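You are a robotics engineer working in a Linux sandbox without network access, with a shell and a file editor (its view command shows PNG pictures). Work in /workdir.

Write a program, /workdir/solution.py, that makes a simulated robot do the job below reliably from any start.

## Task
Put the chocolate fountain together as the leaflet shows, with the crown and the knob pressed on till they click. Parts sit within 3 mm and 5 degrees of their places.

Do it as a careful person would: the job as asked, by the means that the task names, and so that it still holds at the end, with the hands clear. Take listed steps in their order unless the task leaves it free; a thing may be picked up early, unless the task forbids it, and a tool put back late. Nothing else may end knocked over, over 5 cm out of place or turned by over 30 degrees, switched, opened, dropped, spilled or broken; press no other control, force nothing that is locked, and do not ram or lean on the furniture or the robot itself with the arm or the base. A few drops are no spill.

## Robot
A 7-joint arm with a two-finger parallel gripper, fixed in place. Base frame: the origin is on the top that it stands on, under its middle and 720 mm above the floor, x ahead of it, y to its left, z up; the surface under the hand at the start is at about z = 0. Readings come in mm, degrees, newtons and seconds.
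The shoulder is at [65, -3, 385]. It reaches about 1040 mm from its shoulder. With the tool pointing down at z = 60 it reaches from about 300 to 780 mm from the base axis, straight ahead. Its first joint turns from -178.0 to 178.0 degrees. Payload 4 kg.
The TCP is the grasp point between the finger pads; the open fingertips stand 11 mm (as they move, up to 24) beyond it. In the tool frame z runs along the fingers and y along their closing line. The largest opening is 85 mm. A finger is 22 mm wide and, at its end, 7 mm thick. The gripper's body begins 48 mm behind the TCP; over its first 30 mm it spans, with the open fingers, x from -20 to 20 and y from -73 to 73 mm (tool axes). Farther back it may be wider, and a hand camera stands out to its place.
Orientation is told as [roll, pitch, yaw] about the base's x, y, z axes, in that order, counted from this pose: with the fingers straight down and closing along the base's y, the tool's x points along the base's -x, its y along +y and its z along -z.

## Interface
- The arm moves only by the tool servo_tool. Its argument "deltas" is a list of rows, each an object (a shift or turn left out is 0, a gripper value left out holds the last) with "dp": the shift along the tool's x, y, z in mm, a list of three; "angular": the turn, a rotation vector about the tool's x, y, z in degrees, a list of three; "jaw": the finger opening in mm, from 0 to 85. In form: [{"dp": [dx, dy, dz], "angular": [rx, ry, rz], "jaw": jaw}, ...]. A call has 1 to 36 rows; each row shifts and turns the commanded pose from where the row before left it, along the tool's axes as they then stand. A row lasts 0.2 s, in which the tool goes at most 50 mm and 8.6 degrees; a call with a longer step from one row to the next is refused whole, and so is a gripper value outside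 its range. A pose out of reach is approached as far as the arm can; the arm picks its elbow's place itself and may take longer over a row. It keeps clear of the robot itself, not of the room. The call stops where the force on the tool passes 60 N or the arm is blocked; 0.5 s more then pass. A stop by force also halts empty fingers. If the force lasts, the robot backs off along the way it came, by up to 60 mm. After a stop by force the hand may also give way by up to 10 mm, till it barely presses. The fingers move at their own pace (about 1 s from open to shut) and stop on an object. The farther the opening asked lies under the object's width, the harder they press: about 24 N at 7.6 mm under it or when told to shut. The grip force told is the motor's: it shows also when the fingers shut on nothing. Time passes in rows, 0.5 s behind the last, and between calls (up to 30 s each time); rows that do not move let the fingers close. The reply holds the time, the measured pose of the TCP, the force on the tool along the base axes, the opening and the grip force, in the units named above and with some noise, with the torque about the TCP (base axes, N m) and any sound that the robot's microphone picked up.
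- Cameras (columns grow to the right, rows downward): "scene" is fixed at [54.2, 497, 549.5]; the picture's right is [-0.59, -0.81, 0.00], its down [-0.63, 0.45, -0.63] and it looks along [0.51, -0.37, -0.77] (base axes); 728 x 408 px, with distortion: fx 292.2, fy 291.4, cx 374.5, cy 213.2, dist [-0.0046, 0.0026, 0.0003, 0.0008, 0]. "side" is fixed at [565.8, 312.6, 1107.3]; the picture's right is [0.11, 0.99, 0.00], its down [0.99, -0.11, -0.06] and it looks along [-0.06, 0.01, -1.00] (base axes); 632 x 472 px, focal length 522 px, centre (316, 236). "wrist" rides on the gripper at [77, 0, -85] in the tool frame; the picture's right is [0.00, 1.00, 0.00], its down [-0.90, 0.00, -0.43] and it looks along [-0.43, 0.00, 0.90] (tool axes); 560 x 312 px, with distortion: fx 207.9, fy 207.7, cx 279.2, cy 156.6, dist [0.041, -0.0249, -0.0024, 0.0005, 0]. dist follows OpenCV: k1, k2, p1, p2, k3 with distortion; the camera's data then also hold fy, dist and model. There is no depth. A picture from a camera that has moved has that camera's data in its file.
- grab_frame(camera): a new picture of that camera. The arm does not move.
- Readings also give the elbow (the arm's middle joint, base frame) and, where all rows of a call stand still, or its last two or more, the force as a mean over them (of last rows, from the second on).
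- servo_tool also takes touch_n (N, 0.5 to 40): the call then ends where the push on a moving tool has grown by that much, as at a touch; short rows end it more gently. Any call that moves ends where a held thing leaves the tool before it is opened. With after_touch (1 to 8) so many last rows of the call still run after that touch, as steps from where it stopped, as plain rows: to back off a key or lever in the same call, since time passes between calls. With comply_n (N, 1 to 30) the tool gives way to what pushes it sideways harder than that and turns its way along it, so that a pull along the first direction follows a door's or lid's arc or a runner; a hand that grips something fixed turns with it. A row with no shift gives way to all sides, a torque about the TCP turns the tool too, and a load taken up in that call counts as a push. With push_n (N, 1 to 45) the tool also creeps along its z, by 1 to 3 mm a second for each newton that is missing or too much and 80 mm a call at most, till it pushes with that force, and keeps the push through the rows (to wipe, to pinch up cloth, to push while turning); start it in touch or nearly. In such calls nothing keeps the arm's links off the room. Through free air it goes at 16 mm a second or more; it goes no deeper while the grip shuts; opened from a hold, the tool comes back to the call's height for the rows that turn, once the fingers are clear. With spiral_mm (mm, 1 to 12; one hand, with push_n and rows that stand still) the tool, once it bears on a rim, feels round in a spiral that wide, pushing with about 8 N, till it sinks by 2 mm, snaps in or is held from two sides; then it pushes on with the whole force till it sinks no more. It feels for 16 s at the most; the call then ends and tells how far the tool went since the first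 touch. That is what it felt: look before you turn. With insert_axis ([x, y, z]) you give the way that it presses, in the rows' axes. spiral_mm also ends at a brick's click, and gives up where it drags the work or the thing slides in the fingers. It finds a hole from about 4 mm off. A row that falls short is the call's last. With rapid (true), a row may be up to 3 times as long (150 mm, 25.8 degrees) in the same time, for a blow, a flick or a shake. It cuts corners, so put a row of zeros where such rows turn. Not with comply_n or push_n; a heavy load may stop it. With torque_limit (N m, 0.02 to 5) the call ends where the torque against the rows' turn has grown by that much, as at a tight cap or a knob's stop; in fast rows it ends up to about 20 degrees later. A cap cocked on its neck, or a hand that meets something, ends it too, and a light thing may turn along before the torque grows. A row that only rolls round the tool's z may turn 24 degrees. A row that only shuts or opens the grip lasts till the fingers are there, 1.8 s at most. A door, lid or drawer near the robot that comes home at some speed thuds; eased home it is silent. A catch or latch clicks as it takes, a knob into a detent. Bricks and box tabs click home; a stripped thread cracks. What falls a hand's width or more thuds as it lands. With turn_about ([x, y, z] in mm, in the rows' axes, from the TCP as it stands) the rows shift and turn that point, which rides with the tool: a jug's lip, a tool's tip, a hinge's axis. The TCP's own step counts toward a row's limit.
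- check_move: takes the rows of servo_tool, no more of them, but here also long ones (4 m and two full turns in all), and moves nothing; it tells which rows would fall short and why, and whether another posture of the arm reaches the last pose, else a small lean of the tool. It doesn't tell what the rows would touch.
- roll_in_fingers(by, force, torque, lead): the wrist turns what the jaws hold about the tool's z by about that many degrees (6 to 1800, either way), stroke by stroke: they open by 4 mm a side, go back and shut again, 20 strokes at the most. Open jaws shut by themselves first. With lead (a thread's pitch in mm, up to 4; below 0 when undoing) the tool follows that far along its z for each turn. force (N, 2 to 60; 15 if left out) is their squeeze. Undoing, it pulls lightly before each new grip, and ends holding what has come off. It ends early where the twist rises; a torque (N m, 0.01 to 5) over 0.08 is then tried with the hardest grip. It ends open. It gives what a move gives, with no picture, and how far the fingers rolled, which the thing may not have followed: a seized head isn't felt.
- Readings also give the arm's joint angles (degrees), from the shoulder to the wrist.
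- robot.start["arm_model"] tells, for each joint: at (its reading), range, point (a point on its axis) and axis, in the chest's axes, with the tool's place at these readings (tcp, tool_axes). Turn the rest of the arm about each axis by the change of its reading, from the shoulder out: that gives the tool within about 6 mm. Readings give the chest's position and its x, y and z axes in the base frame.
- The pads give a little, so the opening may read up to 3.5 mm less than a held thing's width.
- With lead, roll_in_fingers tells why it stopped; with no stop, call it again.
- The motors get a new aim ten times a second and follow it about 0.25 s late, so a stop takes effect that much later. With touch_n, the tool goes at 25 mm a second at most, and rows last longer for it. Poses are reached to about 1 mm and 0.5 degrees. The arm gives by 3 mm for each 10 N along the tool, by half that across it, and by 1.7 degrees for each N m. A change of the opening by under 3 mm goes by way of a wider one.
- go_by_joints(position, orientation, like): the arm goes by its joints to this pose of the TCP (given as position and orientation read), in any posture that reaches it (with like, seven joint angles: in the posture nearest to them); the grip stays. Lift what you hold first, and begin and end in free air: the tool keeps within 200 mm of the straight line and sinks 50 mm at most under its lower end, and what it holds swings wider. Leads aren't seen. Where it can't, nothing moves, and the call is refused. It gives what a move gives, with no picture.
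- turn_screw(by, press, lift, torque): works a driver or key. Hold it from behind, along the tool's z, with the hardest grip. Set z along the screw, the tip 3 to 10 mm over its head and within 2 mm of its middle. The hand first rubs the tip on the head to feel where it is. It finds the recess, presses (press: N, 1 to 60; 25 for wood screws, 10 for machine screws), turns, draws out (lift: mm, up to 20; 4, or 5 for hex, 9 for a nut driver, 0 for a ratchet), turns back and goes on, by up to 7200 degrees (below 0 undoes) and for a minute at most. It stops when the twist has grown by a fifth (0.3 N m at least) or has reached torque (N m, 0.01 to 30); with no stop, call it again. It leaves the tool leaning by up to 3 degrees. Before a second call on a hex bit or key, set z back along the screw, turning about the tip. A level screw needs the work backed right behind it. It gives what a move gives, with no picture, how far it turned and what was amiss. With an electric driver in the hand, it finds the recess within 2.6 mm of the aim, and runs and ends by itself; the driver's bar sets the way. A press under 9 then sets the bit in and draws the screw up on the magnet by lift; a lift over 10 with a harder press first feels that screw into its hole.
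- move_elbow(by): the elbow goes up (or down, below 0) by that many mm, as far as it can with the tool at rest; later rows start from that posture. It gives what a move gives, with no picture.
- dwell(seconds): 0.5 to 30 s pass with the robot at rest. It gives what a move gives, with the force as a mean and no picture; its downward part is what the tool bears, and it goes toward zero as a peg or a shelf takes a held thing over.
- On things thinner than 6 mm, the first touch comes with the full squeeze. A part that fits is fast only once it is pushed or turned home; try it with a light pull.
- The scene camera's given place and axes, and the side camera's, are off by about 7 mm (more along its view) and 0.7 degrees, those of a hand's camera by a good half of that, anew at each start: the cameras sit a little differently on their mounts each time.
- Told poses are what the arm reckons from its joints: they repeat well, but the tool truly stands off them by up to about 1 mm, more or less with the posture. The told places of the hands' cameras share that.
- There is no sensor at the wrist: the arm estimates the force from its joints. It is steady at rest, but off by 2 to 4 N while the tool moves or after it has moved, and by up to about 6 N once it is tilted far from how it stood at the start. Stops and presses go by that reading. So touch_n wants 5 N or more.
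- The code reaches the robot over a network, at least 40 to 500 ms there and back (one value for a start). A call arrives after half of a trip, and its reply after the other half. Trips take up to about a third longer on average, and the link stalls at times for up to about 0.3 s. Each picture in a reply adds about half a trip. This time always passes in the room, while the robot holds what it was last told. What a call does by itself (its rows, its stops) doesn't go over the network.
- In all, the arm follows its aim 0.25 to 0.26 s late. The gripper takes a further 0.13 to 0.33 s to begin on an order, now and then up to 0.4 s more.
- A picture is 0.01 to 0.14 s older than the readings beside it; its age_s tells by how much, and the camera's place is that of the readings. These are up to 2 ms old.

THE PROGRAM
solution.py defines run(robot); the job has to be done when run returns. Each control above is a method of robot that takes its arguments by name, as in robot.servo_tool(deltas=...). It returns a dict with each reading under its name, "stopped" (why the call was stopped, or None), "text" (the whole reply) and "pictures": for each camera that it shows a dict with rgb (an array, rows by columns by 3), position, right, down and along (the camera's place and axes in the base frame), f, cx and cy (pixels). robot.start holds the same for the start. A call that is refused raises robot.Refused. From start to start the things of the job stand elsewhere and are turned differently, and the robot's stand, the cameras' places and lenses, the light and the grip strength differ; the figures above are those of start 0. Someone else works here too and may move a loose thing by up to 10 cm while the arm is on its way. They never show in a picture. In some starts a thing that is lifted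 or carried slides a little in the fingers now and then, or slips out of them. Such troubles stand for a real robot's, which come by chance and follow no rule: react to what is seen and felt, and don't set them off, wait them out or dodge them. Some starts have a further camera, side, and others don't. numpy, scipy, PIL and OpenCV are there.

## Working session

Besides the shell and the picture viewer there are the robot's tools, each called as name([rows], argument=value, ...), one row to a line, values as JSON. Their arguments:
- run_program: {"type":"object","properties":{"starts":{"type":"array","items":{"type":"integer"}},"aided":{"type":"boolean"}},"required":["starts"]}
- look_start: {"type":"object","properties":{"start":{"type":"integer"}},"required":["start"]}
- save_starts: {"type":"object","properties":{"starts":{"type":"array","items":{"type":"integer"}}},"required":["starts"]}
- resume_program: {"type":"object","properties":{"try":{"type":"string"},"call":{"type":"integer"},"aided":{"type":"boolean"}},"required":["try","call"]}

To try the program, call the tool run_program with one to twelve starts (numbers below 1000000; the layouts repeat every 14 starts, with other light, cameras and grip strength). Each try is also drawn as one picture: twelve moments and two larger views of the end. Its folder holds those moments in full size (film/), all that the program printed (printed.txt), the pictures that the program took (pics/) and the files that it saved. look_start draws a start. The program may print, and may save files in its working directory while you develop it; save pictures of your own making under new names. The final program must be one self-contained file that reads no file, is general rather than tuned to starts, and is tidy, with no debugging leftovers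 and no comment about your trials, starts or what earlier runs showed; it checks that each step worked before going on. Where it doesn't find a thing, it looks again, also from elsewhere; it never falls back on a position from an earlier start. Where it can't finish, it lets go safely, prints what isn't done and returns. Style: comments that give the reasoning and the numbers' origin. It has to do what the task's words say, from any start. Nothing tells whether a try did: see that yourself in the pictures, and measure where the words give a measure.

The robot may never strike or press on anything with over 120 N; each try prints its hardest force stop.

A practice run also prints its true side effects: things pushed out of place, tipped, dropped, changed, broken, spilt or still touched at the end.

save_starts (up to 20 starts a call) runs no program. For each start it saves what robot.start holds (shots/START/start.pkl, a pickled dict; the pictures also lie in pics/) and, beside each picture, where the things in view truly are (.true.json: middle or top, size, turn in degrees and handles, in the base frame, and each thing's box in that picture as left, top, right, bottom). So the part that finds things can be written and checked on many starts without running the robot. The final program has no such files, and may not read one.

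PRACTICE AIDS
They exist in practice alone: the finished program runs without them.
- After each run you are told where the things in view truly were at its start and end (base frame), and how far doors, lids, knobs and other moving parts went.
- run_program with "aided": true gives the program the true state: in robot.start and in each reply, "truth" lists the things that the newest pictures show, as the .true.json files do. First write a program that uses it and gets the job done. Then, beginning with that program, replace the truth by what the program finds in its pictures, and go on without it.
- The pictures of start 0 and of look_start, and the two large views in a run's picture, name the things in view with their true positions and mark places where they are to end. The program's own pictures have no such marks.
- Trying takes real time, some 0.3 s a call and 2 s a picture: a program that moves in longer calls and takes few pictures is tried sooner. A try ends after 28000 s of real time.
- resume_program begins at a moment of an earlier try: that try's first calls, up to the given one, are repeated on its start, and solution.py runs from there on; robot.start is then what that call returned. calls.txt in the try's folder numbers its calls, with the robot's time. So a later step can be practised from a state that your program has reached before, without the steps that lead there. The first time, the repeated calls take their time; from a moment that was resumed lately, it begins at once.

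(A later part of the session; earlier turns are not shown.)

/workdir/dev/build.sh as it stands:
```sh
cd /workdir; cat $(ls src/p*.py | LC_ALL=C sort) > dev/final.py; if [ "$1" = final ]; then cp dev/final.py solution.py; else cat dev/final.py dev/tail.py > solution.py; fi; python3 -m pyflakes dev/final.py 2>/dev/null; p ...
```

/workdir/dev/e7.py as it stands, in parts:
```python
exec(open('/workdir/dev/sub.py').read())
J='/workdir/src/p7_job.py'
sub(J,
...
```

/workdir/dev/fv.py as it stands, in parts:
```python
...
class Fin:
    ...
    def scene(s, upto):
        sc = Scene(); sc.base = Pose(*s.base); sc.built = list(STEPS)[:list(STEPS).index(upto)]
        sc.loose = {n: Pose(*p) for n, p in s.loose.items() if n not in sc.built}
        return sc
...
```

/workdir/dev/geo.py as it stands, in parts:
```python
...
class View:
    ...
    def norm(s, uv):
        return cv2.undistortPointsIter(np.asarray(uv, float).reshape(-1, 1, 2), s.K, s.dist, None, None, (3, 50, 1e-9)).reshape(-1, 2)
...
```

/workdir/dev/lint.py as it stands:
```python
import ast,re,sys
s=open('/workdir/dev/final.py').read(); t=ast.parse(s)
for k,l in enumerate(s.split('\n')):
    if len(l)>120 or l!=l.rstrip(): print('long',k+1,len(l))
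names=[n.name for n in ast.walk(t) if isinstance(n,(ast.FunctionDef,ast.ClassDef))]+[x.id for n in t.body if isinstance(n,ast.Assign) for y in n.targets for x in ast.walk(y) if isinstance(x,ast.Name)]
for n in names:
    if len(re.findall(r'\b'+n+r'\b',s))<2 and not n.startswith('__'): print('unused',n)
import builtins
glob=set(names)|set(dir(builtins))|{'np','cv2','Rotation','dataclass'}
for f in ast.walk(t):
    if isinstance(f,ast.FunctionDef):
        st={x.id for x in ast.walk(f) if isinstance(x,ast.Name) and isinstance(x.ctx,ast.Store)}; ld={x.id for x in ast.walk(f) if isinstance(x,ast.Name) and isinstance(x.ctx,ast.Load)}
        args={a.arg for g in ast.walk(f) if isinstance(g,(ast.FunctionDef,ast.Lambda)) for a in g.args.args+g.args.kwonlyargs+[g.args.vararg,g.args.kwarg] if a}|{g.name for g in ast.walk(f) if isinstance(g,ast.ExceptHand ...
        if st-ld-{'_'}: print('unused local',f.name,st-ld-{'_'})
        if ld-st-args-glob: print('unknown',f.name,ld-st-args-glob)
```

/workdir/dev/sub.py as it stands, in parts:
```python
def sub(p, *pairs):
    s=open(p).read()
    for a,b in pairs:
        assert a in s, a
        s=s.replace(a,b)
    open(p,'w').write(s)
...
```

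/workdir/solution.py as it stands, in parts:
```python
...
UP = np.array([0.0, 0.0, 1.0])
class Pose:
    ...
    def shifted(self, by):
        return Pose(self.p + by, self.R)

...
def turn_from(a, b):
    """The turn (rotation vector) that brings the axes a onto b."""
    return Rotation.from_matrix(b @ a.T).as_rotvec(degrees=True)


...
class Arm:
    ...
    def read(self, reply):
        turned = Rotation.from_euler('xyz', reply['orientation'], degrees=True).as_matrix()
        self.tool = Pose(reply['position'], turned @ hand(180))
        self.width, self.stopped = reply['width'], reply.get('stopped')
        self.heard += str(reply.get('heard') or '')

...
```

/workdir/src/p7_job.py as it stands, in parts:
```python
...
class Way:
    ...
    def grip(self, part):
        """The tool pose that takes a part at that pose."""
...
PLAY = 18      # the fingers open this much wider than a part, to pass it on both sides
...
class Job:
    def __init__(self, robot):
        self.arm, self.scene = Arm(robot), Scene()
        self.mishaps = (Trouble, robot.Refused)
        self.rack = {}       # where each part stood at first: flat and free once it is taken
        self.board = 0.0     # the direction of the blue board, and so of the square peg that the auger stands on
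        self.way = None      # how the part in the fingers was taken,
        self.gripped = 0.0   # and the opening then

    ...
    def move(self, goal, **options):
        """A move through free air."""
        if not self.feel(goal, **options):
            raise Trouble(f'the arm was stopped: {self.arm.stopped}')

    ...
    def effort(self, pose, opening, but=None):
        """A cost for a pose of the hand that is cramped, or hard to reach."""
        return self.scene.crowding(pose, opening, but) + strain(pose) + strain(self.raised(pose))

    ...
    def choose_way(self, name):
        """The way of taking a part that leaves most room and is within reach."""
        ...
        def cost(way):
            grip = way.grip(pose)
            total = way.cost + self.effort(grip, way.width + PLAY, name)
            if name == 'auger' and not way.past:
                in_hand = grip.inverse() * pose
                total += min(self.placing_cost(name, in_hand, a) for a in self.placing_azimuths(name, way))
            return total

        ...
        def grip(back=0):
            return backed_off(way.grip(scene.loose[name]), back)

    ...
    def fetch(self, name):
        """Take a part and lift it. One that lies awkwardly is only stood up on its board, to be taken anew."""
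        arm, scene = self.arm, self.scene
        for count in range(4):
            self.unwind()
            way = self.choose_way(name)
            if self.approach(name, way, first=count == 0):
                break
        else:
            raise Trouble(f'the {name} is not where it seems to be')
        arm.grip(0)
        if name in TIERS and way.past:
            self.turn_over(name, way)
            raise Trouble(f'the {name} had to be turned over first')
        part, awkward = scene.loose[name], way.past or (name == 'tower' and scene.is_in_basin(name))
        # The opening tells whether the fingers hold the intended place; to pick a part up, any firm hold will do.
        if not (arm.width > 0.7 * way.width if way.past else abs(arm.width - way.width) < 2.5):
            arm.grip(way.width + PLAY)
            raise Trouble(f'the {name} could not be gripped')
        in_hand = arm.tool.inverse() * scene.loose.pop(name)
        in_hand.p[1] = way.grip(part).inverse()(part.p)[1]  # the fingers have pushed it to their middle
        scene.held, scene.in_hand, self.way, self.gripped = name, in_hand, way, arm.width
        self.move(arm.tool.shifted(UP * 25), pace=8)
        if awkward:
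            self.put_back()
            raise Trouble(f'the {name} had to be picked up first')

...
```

run_program(starts=[313,314,315,316], aided=true)

```text
start 313: the program ran to its end; ended at 254 s after 113 calls; force stops 0; side effects: none; picture: runs/041_start313/film.png
truly, at the start (base frame, mm): chocolate fountain base middle [382.0, 399.0, 43.0], turned 70.0 degrees; fountain basin middle [370.0, 55.0, 27.0], turned 90.0 degrees; fountain auger middle [515.0, 33.0, 92.0], turned 90.0 degrees; fountain tower middle [515.0, -38.0, 92.0], turned 90.0 degrees; largest fountain tier middle [320.0, 602.0, 22.0], turned 90.0 degrees; large fountain tier middle [465.0, 730.0, 22.0], turned 90.0 degrees; small fountain tier middle [465.0, 592.0, 22.0], turned 90.0 degrees; smallest fountain tier middle [315.0, 742.0, 22.0], turned 90.0 degrees; fountain crown middle [515.0, 98.0, 21.0], turned 90.0 degrees; control knob middle [515.0, 165.0, 19.0], turned 90.0 degrees; blue drying board middle [415.0, 55.0, 12.0], turned 90.0 degrees
truly, at the end (base frame, mm): chocolate fountain base middle [382.0, 398.0, 43.0], turned 70.0 degrees; fountain basin middle [370.0, 55.0, 27.0], turned 90.0 degrees; fountain auger middle [515.0, 33.0, 92.0], turned 90.0 degrees; fountain tower middle [515.0, -38.0, 92.0], turned 90.0 degrees; largest fountain tier middle [320.0, 602.0, 22.0], turned 90.0 degrees; large fountain tier middle [465.0, 730.0, 22.0], turned 90.0 degrees; small fountain tier middle [465.0, 592.0, 22.0], turned 90.0 degrees; smallest fountain tier middle [315.0, 742.0, 22.0], turned 90.0 degrees; fountain crown middle [515.0, 98.0, 21.0], turned 90.0 degrees; control knob middle [457.0, 371.0, 40.0], turned 8.0 degrees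; leaflet middle [90.0, 364.0, 133.0], turned 91.0 degrees; teal drying board middle [390.0, 662.0, 5.0], turned 90.0 degrees; blue drying board middle [415.0, 55.0, 12.0], turned 90.0 degrees
{'name': 'blue drying board', 'centre': [415.0, 55.0, 12.0], 'size': [260.0, 280.0, 23.0], 'yaw': 90.0, 'tilt': 0, 'foot_top_z': [0.0, 23.0]}
look_for knob 48
knob at [474.3 204.6 -0.7] tilt[0.0 0.0]  TRUE[474.0 205.0] z[0.0, 19.0] yaw-30.0 tilt0
look_for knob 71
The fountain is put together.
k-0 | calls 113 sim 254

start 314: the program ran to its end; ended at 257 s after 116 calls; force stops 0; side effects: none; picture: runs/041_start314/film.png
truly, at the start (base frame, mm): chocolate fountain base middle [408.0, 402.0, 43.0], turned 76.0 degrees; fountain basin middle [366.0, 53.0, 27.0], turned 92.0 degrees; fountain auger middle [512.0, 36.0, 92.0], turned 92.0 degrees; fountain tower middle [514.0, -35.0, 92.0], turned 92.0 degrees; largest fountain tier middle [331.0, 617.0, 22.0], turned 87.0 degrees; large fountain tier middle [482.0, 739.0, 22.0], turned 87.0 degrees; small fountain tier middle [475.0, 601.0, 22.0], turned 87.0 degrees; smallest fountain tier middle [333.0, 757.0, 22.0], turned 87.0 degrees; fountain crown middle [510.0, 101.0, 21.0], turned 92.0 degrees; control knob middle [508.0, 168.0, 19.0], turned 92.0 degrees; leaflet middle [106.0, 443.0, 133.0], turned 96.0 degrees; blue drying board middle [411.0, 55.0, 12.0], turned 92.0 degrees
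truly, at the end (base frame, mm): chocolate fountain base middle [407.0, 401.0, 43.0], turned 75.0 degrees; fountain basin middle [366.0, 53.0, 27.0], turned 92.0 degrees; fountain auger middle [512.0, 36.0, 92.0], turned 92.0 degrees; fountain tower middle [514.0, -35.0, 92.0], turned 92.0 degrees; largest fountain tier middle [331.0, 617.0, 22.0], turned 87.0 degrees; large fountain tier middle [482.0, 739.0, 22.0], turned 87.0 degrees; small fountain tier middle [475.0, 601.0, 22.0], turned 87.0 degrees; smallest fountain tier middle [333.0, 757.0, 22.0], turned 87.0 degrees; fountain crown middle [510.0, 101.0, 21.0], turned 92.0 degrees; control knob middle [485.0, 381.0, 40.0], turned 90.0 degrees; teal drying board middle [404.0, 674.0, 5.0], turned 87.0 degrees; leaflet middle [106.0, 443.0, 133.0], turned 96.0 degrees
{'name': 'blue drying board', 'centre': [411.0, 55.0, 12.0], 'size': [260.0, 280.0, 23.0], 'yaw': 92.0, 'tilt': 0, 'foot_top_z': [0.0, 23.0]}
look_for knob 34
look_for knob 71
knob at [466.2 204.5 -0.6] tilt[0.0 0.0]  TRUE[466.0 205.0] z[0.0, 19.0] yaw40.0 tilt0
The fountain is put together.
k-0 | calls 116 sim 257

start 315: the program ran to its end; ended at 211 s after 94 calls; force stops 0; side effects: none; picture: runs/041_start315/film.png
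truly, at the start (base frame, mm): chocolate fountain base middle [402.0, 346.0, 43.0], turned 120.0 degrees; fountain basin middle [360.0, 55.0, 27.0], turned 93.0 degrees; fountain auger middle [506.0, 40.0, 92.0], turned 93.0 degrees; fountain tower middle [509.0, -31.0, 92.0], turned 93.0 degrees; largest fountain tier middle [345.0, 575.0, 22.0], turned 91.0 degrees; large fountain tier middle [487.0, 705.0, 22.0], turned 91.0 degrees; small fountain tier middle [490.0, 567.0, 22.0], turned 91.0 degrees; smallest fountain tier middle [337.0, 715.0, 22.0], turned 91.0 degrees; fountain crown middle [503.0, 105.0, 21.0], turned 93.0 degrees; control knob middle [500.0, 172.0, 19.0], turned 93.0 degrees; blue drying board middle [405.0, 58.0, 12.0], turned 93.0 degrees
truly, at the end (base frame, mm): chocolate fountain base middle [402.0, 347.0, 43.0], turned 121.0 degrees; fountain basin middle [359.0, 49.0, 27.0], turned 92.0 degrees; fountain auger middle [505.0, 33.0, 92.0], turned 92.0 degrees; fountain tower middle [508.0, -38.0, 92.0], turned 92.0 degrees; largest fountain tier middle [345.0, 575.0, 22.0], turned 91.0 degrees; large fountain tier middle [487.0, 705.0, 22.0], turned 91.0 degrees; small fountain tier middle [490.0, 567.0, 22.0], turned 91.0 degrees; smallest fountain tier middle [337.0, 715.0, 22.0], turned 91.0 degrees; fountain crown middle [503.0, 98.0, 21.0], turned 92.0 degrees; control knob middle [470.0, 387.0, 40.0], turned 64.0 degrees; teal drying board middle [414.0, 636.0, 5.0], turned 91.0 degrees; leaflet middle [135.0, 481.0, 133.0], turned 87.0 degrees
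{'name': 'blue drying board', 'centre': [405.0, 58.0, 12.0], 'size': [260.0, 280.0, 23.0], 'yaw': 93.0, 'tilt': 0, 'foot_top_z': [0.0, 23.0]}
look_for knob 48
knob at [453.3 210.2 -0.7] tilt[0.0 0.0]  TRUE[453.0 211.0] z[0.0, 19.0] yaw-57.0 tilt0
The fountain is put together.
k-0 | calls 94 sim 211

start 316: the program ran to its end; ended at 229 s after 95 calls; force stops 0; side effects: none; picture: runs/041_start316/film.png
truly, at the start (base frame, mm): chocolate fountain base middle [424.0, 361.0, 43.0], turned 94.0 degrees; fountain basin middle [365.0, 53.0, 27.0], turned 90.0 degrees; fountain auger middle [510.0, 32.0, 92.0], turned 90.0 degrees; fountain tower middle [510.0, -39.0, 92.0], turned 90.0 degrees; largest fountain tier middle [335.0, 570.0, 22.0], turned 93.0 degrees; large fountain tier middle [474.0, 705.0, 22.0], turned 93.0 degrees; small fountain tier middle [481.0, 567.0, 22.0], turned 93.0 degrees; smallest fountain tier middle [324.0, 710.0, 22.0], turned 93.0 degrees; fountain crown middle [510.0, 97.0, 21.0], turned 90.0 degrees; control knob middle [510.0, 164.0, 19.0], turned 90.0 degrees; leaflet middle [109.0, 409.0, 133.0], turned 92.0 degrees; teal drying board middle [403.0, 633.0, 5.0], turned 93.0 degrees
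truly, at the end (base frame, mm): chocolate fountain base middle [424.0, 361.0, 43.0], turned 94.0 degrees; fountain basin middle [365.0, 53.0, 27.0], turned 90.0 degrees; fountain auger middle [510.0, 32.0, 92.0], turned 90.0 degrees; fountain tower middle [510.0, -39.0, 92.0], turned 90.0 degrees; largest fountain tier middle [335.0, 570.0, 22.0], turned 93.0 degrees; large fountain tier middle [474.0, 705.0, 22.0], turned 93.0 degrees; small fountain tier middle [481.0, 567.0, 22.0], turned 93.0 degrees; smallest fountain tier middle [324.0, 710.0, 22.0], turned 93.0 degrees; fountain crown middle [510.0, 97.0, 21.0], turned 90.0 degrees; control knob middle [503.0, 366.0, 40.0], turned 40.0 degrees; teal drying board middle [403.0, 633.0, 5.0], turned 93.0 degrees
{'name': 'blue drying board', 'centre': [410.0, 54.0, 12.0], 'size': [260.0, 280.0, 23.0], 'yaw': 90.0, 'tilt': 0, 'foot_top_z': [0.0, 23.0]}
look_for knob 49
knob at [469.9 203.2 -0.5] tilt[0.0 0.0]  TRUE[469.0 204.0] z[0.0, 19.0] yaw-30.0 tilt0
The fountain is put together.
k0 | calls 95 sim 229
```

```bash
cd /workdir && for s in 313 314 315 316; do echo == $s; grep -E "FETCH|TAKEN|TROUBLE|grip |stopped in|PUT_BACK|LOOK_FOR|HEARD" runs/041_start$s/log.txt | cut -c1-190; done
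```

```text
== 313
FETCH knob
  #38 grip 0 w25.8 g44.1 moved[0.1 0.1 0.5] F[-1 -2 3]
TAKEN knob Way(azimuth=60, lean=-12, hold=4, width=25.9, cost=0, past=(), roll=0) [0.7 0.0 27.8] tilt[-11.7 -0.3]
PUT_BACK
  #45 t120 step[0.4 0.3 -59.8] {'pace': 5, 'touch': 7} p[479.7 206.4 30.6] err[0.4 -0.0 18.9] [0.1 -0.0 -0.2] F[-3 -1 -0] w25.8 stopped in row 12: the force on the tool changed by as much  
  #47 grip 43.8 w43.5 g0.0 moved[0.2 -0.1 -0.1] F[-2 -2 -0]
LOOK_FOR knob
FETCH knob
LOOK_FOR knob
  #96 grip 0 w25.8 g43.3 moved[0.1 0.2 0.3] F[-3 -2 -0]
TAKEN knob Way(azimuth=30, lean=-12, hold=4, width=25.9, cost=0, past=(), roll=0) [0.5 -0.0 28.2] tilt[-11.7 -0.1]
      HEARD snap
  #108 t246 step[-0.1 0.0 -23.4] {'pace': 3, 'touch': 7} p[462.8 369.6 56.7] err[0.6 0.1 7.7] [-0.1 -0.0 -0.2] F[-3 1 2] w25.8 stopped in row 8: the force on the tool changed by as much a 
  #110 grip 43.8 w43.5 g0.0 moved[0.0 0.0 0.1] F[-3 0 0]
== 314
FETCH knob
LOOK_FOR knob
  #60 grip 0 w25.5 g40.3 moved[0.2 -0.1 0.5] F[2 0 -0]
TAKEN knob Way(azimuth=-10, lean=-12, hold=4, width=25.9, cost=0, past=(), roll=0) [0.7 0.0 27.9] tilt[-11.9 0.0]
PUT_BACK
  #68 t170 step[-1.1 0.1 -60.6] {'pace': 5, 'touch': 7} p[470.4 209.4 30.1] err[0.2 0.8 18.4] [0.0 -0.1 -0.1] F[0 -0 1] w25.5 stopped in row 12: the force on the tool changed by as much  
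  #70 grip 43.5 w43.7 g0.0 moved[0.0 0.0 -0.2] F[2 1 0]
LOOK_FOR knob
FETCH knob
  #95 t227 step[0.2 -0.1 -12.0] {'pace': 5, 'touch': 10} p[471.9 207.7 32.5] err[1.1 0.5 6.1] [-0.1 -0.2 0.0] F[0 2 3] w43.9 stopped in row 4: the force on the tool changed by as much a 
  #97 grip 0 w25.3 g40.4 moved[0.2 0.0 0.2] F[1 1 2]
TAKEN knob Way(azimuth=30, lean=-12, hold=4, width=25.9, cost=0, past=(), roll=0) [1.7 -0.0 35.0] tilt[-11.8 0.1]
      HEARD snap
  #111 t249 step[-0.2 1.1 -19.9] {'pace': 3, 'touch': 7} p[491.6 381.1 63.8] err[0.5 0.5 7.8] [0.0 -0.1 0.1] F[1 1 -1] w25.3 stopped in row 8: the force on the tool changed by as much a 
  #113 grip 43.3 w43.7 g0.2 moved[-0.1 -0.1 0.0] F[2 1 -0]
== 315
FETCH knob
  #38 grip 0 w25.9 g19.6 moved[0.2 0.0 -0.1] F[1 0 2]
TAKEN knob Way(azimuth=60, lean=-12, hold=4, width=25.9, cost=0, past=(), roll=0) [0.6 0.0 27.7] tilt[-11.9 0.0]
PUT_BACK
  #45 t120 step[-0.3 -0.3 -59.1] {'pace': 5, 'touch': 7} p[462.4 210.2 28.0] err[0.1 0.3 16.5] [-0.2 0.1 0.1] F[0 -0 2] w25.9 stopped in row 12: the force on the tool changed by as much  
  #47 grip 43.9 w43.6 g0.1 moved[-0.1 0.4 -0.3] F[0 2 0]
LOOK_FOR knob
FETCH knob
  #73 t181 step[0.4 0.1 -12.2] {'pace': 5, 'touch': 10} p[459.2 210.2 32.4] err[0.7 0.3 6.1] [-0.2 -0.2 -0.2] F[0 0 2] w43.9 stopped in row 4: the force on the tool changed by as much a 
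  #75 grip 0 w24.8 g20.5 moved[0.0 0.0 -0.1] F[0 0 1]
TAKEN knob Way(azimuth=0, lean=-12, hold=4, width=25.9, cost=0, past=(), roll=0) [2.0 0.0 35.5] tilt[-11.7 0.1]
      HEARD snap
  #89 t204 step[0.0 -0.2 -21.1] {'pace': 3, 'touch': 7} p[476.5 389.1 64.1] err[0.3 -0.2 7.7] [0.2 0.3 0.3] F[0 -1 2] w24.8 stopped in row 8: the force on the tool changed by as much a 
  #91 grip 42.8 w42.8 g0.0 moved[-0.1 0.3 0.2] F[0 -0 1]
== 316
FETCH knob
  #39 grip 0 w25.8 g43.9 moved[0.1 0.0 0.2] F[2 -1 1]
TAKEN knob Way(azimuth=60, lean=-12, hold=4, width=25.9, cost=0, past=(), roll=0) [1.0 0.0 27.2] tilt[-11.9 -0.3]
PUT_BACK
  #46 t131 step[-0.7 0.2 -59.9] {'pace': 5, 'touch': 7} p[473.6 205.5 30.4] err[-0.5 0.2 19.3] [-0.3 -0.1 -0.0] F[2 1 3] w25.8 stopped in row 11: the force on the tool changed by as much  
  #48 grip 43.8 w43.5 g0.1 moved[-0.1 -0.1 -0.1] F[2 -1 2]
LOOK_FOR knob
FETCH knob
  #74 t194 step[0.5 0.1 -11.8] {'pace': 5, 'touch': 10} p[474.1 206.0 31.8] err[-0.1 0.2 5.3] [-0.1 -0.0 0.0] F[0 1 3] w44.5 stopped in row 4: the force on the tool changed by as much a 
  #76 grip 0 w25.2 g43.0 moved[-0.2 0.0 -0.1] F[0 1 1]
TAKEN knob Way(azimuth=30, lean=-12, hold=4, width=25.9, cost=0, past=(), roll=0) [2.4 -0.0 34.5] tilt[-11.9 0.0]
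      HEARD snap
  #90 t220 step[0.3 -0.1 -20.2] {'pace': 3, 'touch': 7} p[509.6 367.0 63.9] err[0.3 0.4 8.5] [0.1 -0.2 -0.3] F[0 0 2] w25.2 stopped in row 7: the force on the tool changed by as much a 
  #92 grip 43.2 w43.5 g0.2 moved[0.1 0.1 0.1] F[2 -1 0]
```

```bash
cd /workdir && python3 - <<'E'
exec(open('/workdir/dev/sub.py').read())
sub('src/p7_job.py',
("""        self.way = None      # how the part in the fingers was taken,
""","""        self.tried = []      # the grips that have come to nothing since a part was last lifted
        self.way = None      # how the part in the fingers was taken,
"""),
("""            total = way.cost + self.effort(grip, way.width + PLAY, name)
""","""            total = way.cost + self.effort(grip, way.width + PLAY, name)
            # Much the same grip would fail for the same reason. It weighs like a neighbour that almost touches.
            total += 300 * sum(np.linalg.norm(grip.p - old.p) < 25 and np.linalg.norm(turn_from(old.R, grip.R)) < 35
                               for old in self.tried)
"""),
("""            way = self.choose_way(name)
            if self.approach""","""            way = self.choose_way(name)
            self.tried.append(way.grip(scene.loose[name]))
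            if self.approach"""),
("""        self.move(arm.tool.shifted(UP * 25), pace=8)
""","""        self.tried.clear()
        self.move(arm.tool.shifted(UP * 25), pace=8)
"""))
E
cat > dev/triedtail.py <<'E'

# ---- experiment: the first approach to each part comes to nothing, so the second-best grip is used
_ap = Job.approach
def _a(self, name, way, first):
    n = _S.setdefault('ap', {}); n[name] = n.get(name, 0) + 1
    _S.setdefault('gaps', []).append(f'[{way.azimuth:.0f}]')
    return n[name] > 1 and _ap(self, name, way, n[name] == 2)
Job.approach = _a
E
bash dev/build.sh && cat dev/triedtail.py >> solution.py
```

```text
1651 dev/final.py
```

run_program(starts=[317,318,319,320], aided=true)

```text
start 317: the program ran to its end; ended at 805 s after 378 calls; force stops 0; side effects: none; picture: runs/042_start317/film.png
truly, at the start (base frame, mm): chocolate fountain base middle [383.0, 338.0, 43.0], turned 107.0 degrees; fountain basin middle [359.0, 54.0, 27.0], turned 93.0 degrees; fountain auger middle [505.0, 39.0, 92.0], turned 93.0 degrees; fountain tower middle [508.0, -32.0, 92.0], turned 93.0 degrees; largest fountain tier middle [341.0, 590.0, 22.0], turned 86.0 degrees; large fountain tier middle [495.0, 707.0, 22.0], turned 86.0 degrees; small fountain tier middle [485.0, 570.0, 22.0], turned 86.0 degrees; smallest fountain tier middle [346.0, 730.0, 22.0], turned 86.0 degrees; fountain crown middle [501.0, 104.0, 21.0], turned 93.0 degrees; control knob middle [498.0, 171.0, 19.0], turned 93.0 degrees; blue drying board middle [404.0, 56.0, 12.0], turned 93.0 degrees
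truly, at the end (base frame, mm): chocolate fountain base middle [383.0, 338.0, 43.0], turned 107.0 degrees; fountain basin middle [353.0, 328.0, 78.0], turned 104.0 degrees; fountain auger middle [353.0, 329.0, 155.0], turned -162.0 degrees; fountain tower middle [353.0, 327.0, 147.0], turned -175.0 degrees; largest fountain tier middle [353.0, 326.0, 113.0], turned 95.0 degrees; large fountain tier middle [353.0, 327.0, 141.0], turned 107.0 degrees; small fountain tier middle [354.0, 328.0, 169.0], turned 87.0 degrees; smallest fountain tier middle [352.0, 327.0, 197.0], turned 35.0 degrees; fountain crown middle [353.0, 327.0, 233.0], turned -175.0 degrees; control knob middle [460.0, 362.0, 40.0], turned 53.0 degrees; leaflet middle [115.0, 388.0, 133.0], turned 86.0 degrees; teal drying board middle [415.0, 645.0, 5.0], turned 86.0 degrees; blue drying board middle [404.0, 56.0, 12.0], turned 93.0 degrees
Fitting the large tier: the large tier slipped out of the fingers.
look_for large tier 184
Fitting the large tier: the large tier slipped out of the fingers.
look_for large tier 214
The fountain is put together.
[10] [50] b0 [10] [-80] a14 a0 <1.3> [0] [-40] (slid 23) t1 [110] [70] l1 [60] [20] [60] [60] l29 l1 [40] [80] s1 [90] [130] (slid 5) s1 [40] [-40] (slid 3) c1 [20] [60] k-1 | calls 378 sim 804

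start 318: the program ran to its end; ended at 525 s after 311 calls; force stops 0; side effects: none; picture: runs/042_start318/film.png
truly, at the start (base frame, mm): chocolate fountain base middle [442.0, 350.0, 43.0], turned 104.0 degrees; fountain basin middle [370.0, 54.0, 27.0], turned 91.0 degrees; fountain auger middle [515.0, 35.0, 92.0], turned 91.0 degrees; fountain tower middle [517.0, -36.0, 92.0], turned 91.0 degrees; largest fountain tier middle [343.0, 611.0, 22.0], turned 90.0 degrees; large fountain tier middle [489.0, 738.0, 22.0], turned 90.0 degrees; small fountain tier middle [488.0, 600.0, 22.0], turned 90.0 degrees; smallest fountain tier middle [339.0, 751.0, 22.0], turned 90.0 degrees; fountain crown middle [514.0, 100.0, 21.0], turned 91.0 degrees; control knob middle [513.0, 167.0, 19.0], turned 91.0 degrees; leaflet middle [117.0, 465.0, 133.0], turned 100.0 degrees; blue drying board middle [415.0, 55.0, 12.0], turned 91.0 degrees; teal drying board middle [414.0, 671.0, 5.0], turned 90.0 degrees
truly, at the end (base frame, mm): chocolate fountain base middle [442.0, 350.0, 43.0], turned 104.0 degrees; fountain basin middle [412.0, 342.0, 78.0], turned -179.0 degrees; fountain auger middle [412.0, 342.0, 155.0], turned 14.0 degrees; fountain tower middle [412.0, 342.0, 147.0], turned 175.0 degrees; largest fountain tier middle [412.0, 342.0, 113.0], turned 1.0 degrees; large fountain tier middle [412.0, 342.0, 141.0], turned 105.0 degrees; small fountain tier middle [412.0, 342.0, 169.0], turned 32.0 degrees; smallest fountain tier middle [412.0, 343.0, 197.0], turned 82.0 degrees; fountain crown middle [412.0, 342.0, 233.0], turned 173.0 degrees; control knob middle [520.0, 369.0, 40.0], turned 55.0 degrees; teal drying board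 middle [414.0, 671.0, 5.0], turned 90.0 degrees
The fountain is put together.
[10] [-30] b-0 [0] [90] a0 <1.9> [0] [-40] t0 [80] [120] l1 [60] [20] l0 [50] [90] s1 [100] [60] s0 [40] [-40] c1 [20] [60] k-0 <1.1> | calls 311 sim 525

start 319: the program ran to its end; ended at 919 s after 464 calls; force stops 0; side effects: none; picture: runs/042_start319/film.png
truly, at the start (base frame, mm): chocolate fountain base middle [391.0, 375.0, 43.0], turned 87.0 degrees; fountain basin middle [355.0, 57.0, 27.0], turned 90.0 degrees; fountain auger middle [500.0, 36.0, 92.0], turned 90.0 degrees; fountain tower middle [501.0, -35.0, 92.0], turned 90.0 degrees; largest fountain tier middle [337.0, 551.0, 22.0], turned 96.0 degrees; large fountain tier middle [467.0, 694.0, 22.0], turned 96.0 degrees; small fountain tier middle [483.0, 557.0, 22.0], turned 96.0 degrees; smallest fountain tier middle [317.0, 689.0, 22.0], turned 96.0 degrees; fountain crown middle [499.0, 101.0, 21.0], turned 90.0 degrees; control knob middle [499.0, 168.0, 19.0], turned 90.0 degrees; blue drying board middle [400.0, 57.0, 12.0], turned 90.0 degrees
truly, at the end (base frame, mm): chocolate fountain base middle [391.0, 375.0, 43.0], turned 87.0 degrees; fountain basin middle [359.0, 376.0, 78.0], turned 99.0 degrees; fountain auger middle [358.0, 377.0, 155.0], turned -3.0 degrees; fountain tower middle [358.0, 377.0, 147.0], turned 165.0 degrees; largest fountain tier middle [358.0, 376.0, 113.0], turned 7.0 degrees; large fountain tier middle [359.0, 377.0, 141.0], turned 147.0 degrees; small fountain tier middle [358.0, 377.0, 169.0], turned 67.0 degrees; smallest fountain tier middle [359.0, 376.0, 197.0], turned 79.0 degrees; fountain crown middle [358.0, 377.0, 233.0],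 turned -180.0 degrees; control knob middle [471.0, 371.0, 40.0], turned 31.0 degrees; teal drying board middle [400.0, 618.0, 5.0], turned 96.0 degrees; leaflet middle [115.0, 456.0, 133.0], turned 96.0 degrees
Fitting the basin: the basin slipped out of the fingers.
look_for basin 50
Fitting the tower: the tower slipped out of the fingers.
look_for tower 164
look_for tower 183
Fitting the tower: the tower had to be picked up first.
look_for tower 241
The fountain is put together.
[10] [50] [40] b0 [0] [90] a0 <1.0> [0] [-40] [111] [291] [0] t1 [160] [160] l1 [60] [20] l1 [10] [100] s0 [130] [90] s1 [40] [-40] c0 [20] [60] k-0 | calls 464 sim 919

start 320: the program ran to its end; ended at 526 s after 314 calls; force stops 0; side effects: none; picture: runs/042_start320/film.png
truly, at the start (base frame, mm): chocolate fountain base middle [438.0, 380.0, 43.0], turned 59.0 degrees; fountain basin middle [359.0, 48.0, 27.0], turned 92.0 degrees; fountain auger middle [505.0, 31.0, 92.0], turned 92.0 degrees; fountain tower middle [507.0, -40.0, 92.0], turned 92.0 degrees; largest fountain tier middle [344.0, 597.0, 22.0], turned 87.0 degrees; large fountain tier middle [494.0, 718.0, 22.0], turned 87.0 degrees; small fountain tier middle [488.0, 580.0, 22.0], turned 87.0 degrees; smallest fountain tier middle [345.0, 737.0, 22.0], turned 87.0 degrees; fountain crown middle [502.0, 95.0, 21.0], turned 92.0 degrees; control knob middle [500.0, 162.0, 19.0], turned 92.0 degrees; leaflet middle [126.0, 382.0, 133.0], turned 91.0 degrees
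truly, at the end (base frame, mm): chocolate fountain base middle [438.0, 380.0, 43.0], turned 59.0 degrees; fountain basin middle [410.0, 396.0, 78.0], turned 142.0 degrees; fountain auger middle [411.0, 397.0, 155.0], turned 150.0 degrees; fountain tower middle [409.0, 397.0, 147.0], turned 113.0 degrees; largest fountain tier middle [409.0, 396.0, 113.0], turned -12.0 degrees; large fountain tier middle [410.0, 396.0, 141.0], turned 122.0 degrees; small fountain tier middle [410.0, 397.0, 169.0], turned 18.0 degrees; smallest fountain tier middle [409.0, 396.0, 197.0], turned 6.0 degrees; fountain crown middle [409.0, 397.0, 233.0], turned -176.0 degrees; control knob middle [507.0, 339.0, 40.0], turned 2.0 degrees; blue drying board middle [404.0, 49.0, 12.0], turned 92.0 degrees; leaflet middle [126.0, 382.0, 133.0], turned 91.0 degrees
The fountain is put together.
[10] [-30] b0 [10] [-80] a0 <1.5> [-10] [30] t0 [60] [150] l1 [60] [20] l28 l1 [0] [120] s0 [90] [130] s0 [40] [-40] c1 [20] [60] k-0 | calls 314 sim 526
```

```bash
cd /workdir && bash dev/build.sh final && python3 dev/lint.py | grep -v unknown; wc -l solution.py; ls; ls src dev
```

```text
1651 dev/final.py
1651 solution.py
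dev
pics
runs
shots
solution.py
src
start0
v
dev:
E.pkl
E2.pkl
a1.py
a2.py
a3.py
bench.py
bench_show.py
bright.pkl
build.sh
cock.py
cock2.py
drop.py
dv.py
e1.py
e2.py
e3.py
e4.py
e5.py
e6.py
e7.py
edgetail.py
fake.py
fallen.py
final.py
fv.py
geo.py
hard.py
held.py
lib.py
lib2.py
lint.py
lying.py
mix.sh
mont.py
p6_old.py
p7_old.py
peek.py
pos.pkl
pp.py
q.py
res.py
slides.py
slip.py
solution_035.py
solution_039.py
src_023
src_030
src_035
src_039
src_before_tidy
sub.py
t1.py
t10.py
t11.py
t12.py
t13.py
t2.py
t20.py
t21.py
t22.py
t23.py
t24.py
t25.py
t26.py
t27.py
t28.py
t29.py
t3.py
t30.py
t31.py
t32.py
t33.py
t34.py
t35.py
t36.py
t4.py
t5.py
t6.py
t7.py
t8.py
t9.py
tail.py
triedtail.py
yaw.py
yawtail.py
yawtail2.py
yawtail3.py

src:
p0_head.py
p1_geom.py
p2_hand.py
p2z_shapes.py
p3_vision.py
p4_fit.py
p5_arm.py
p6_scene.py
p7_job.py
```

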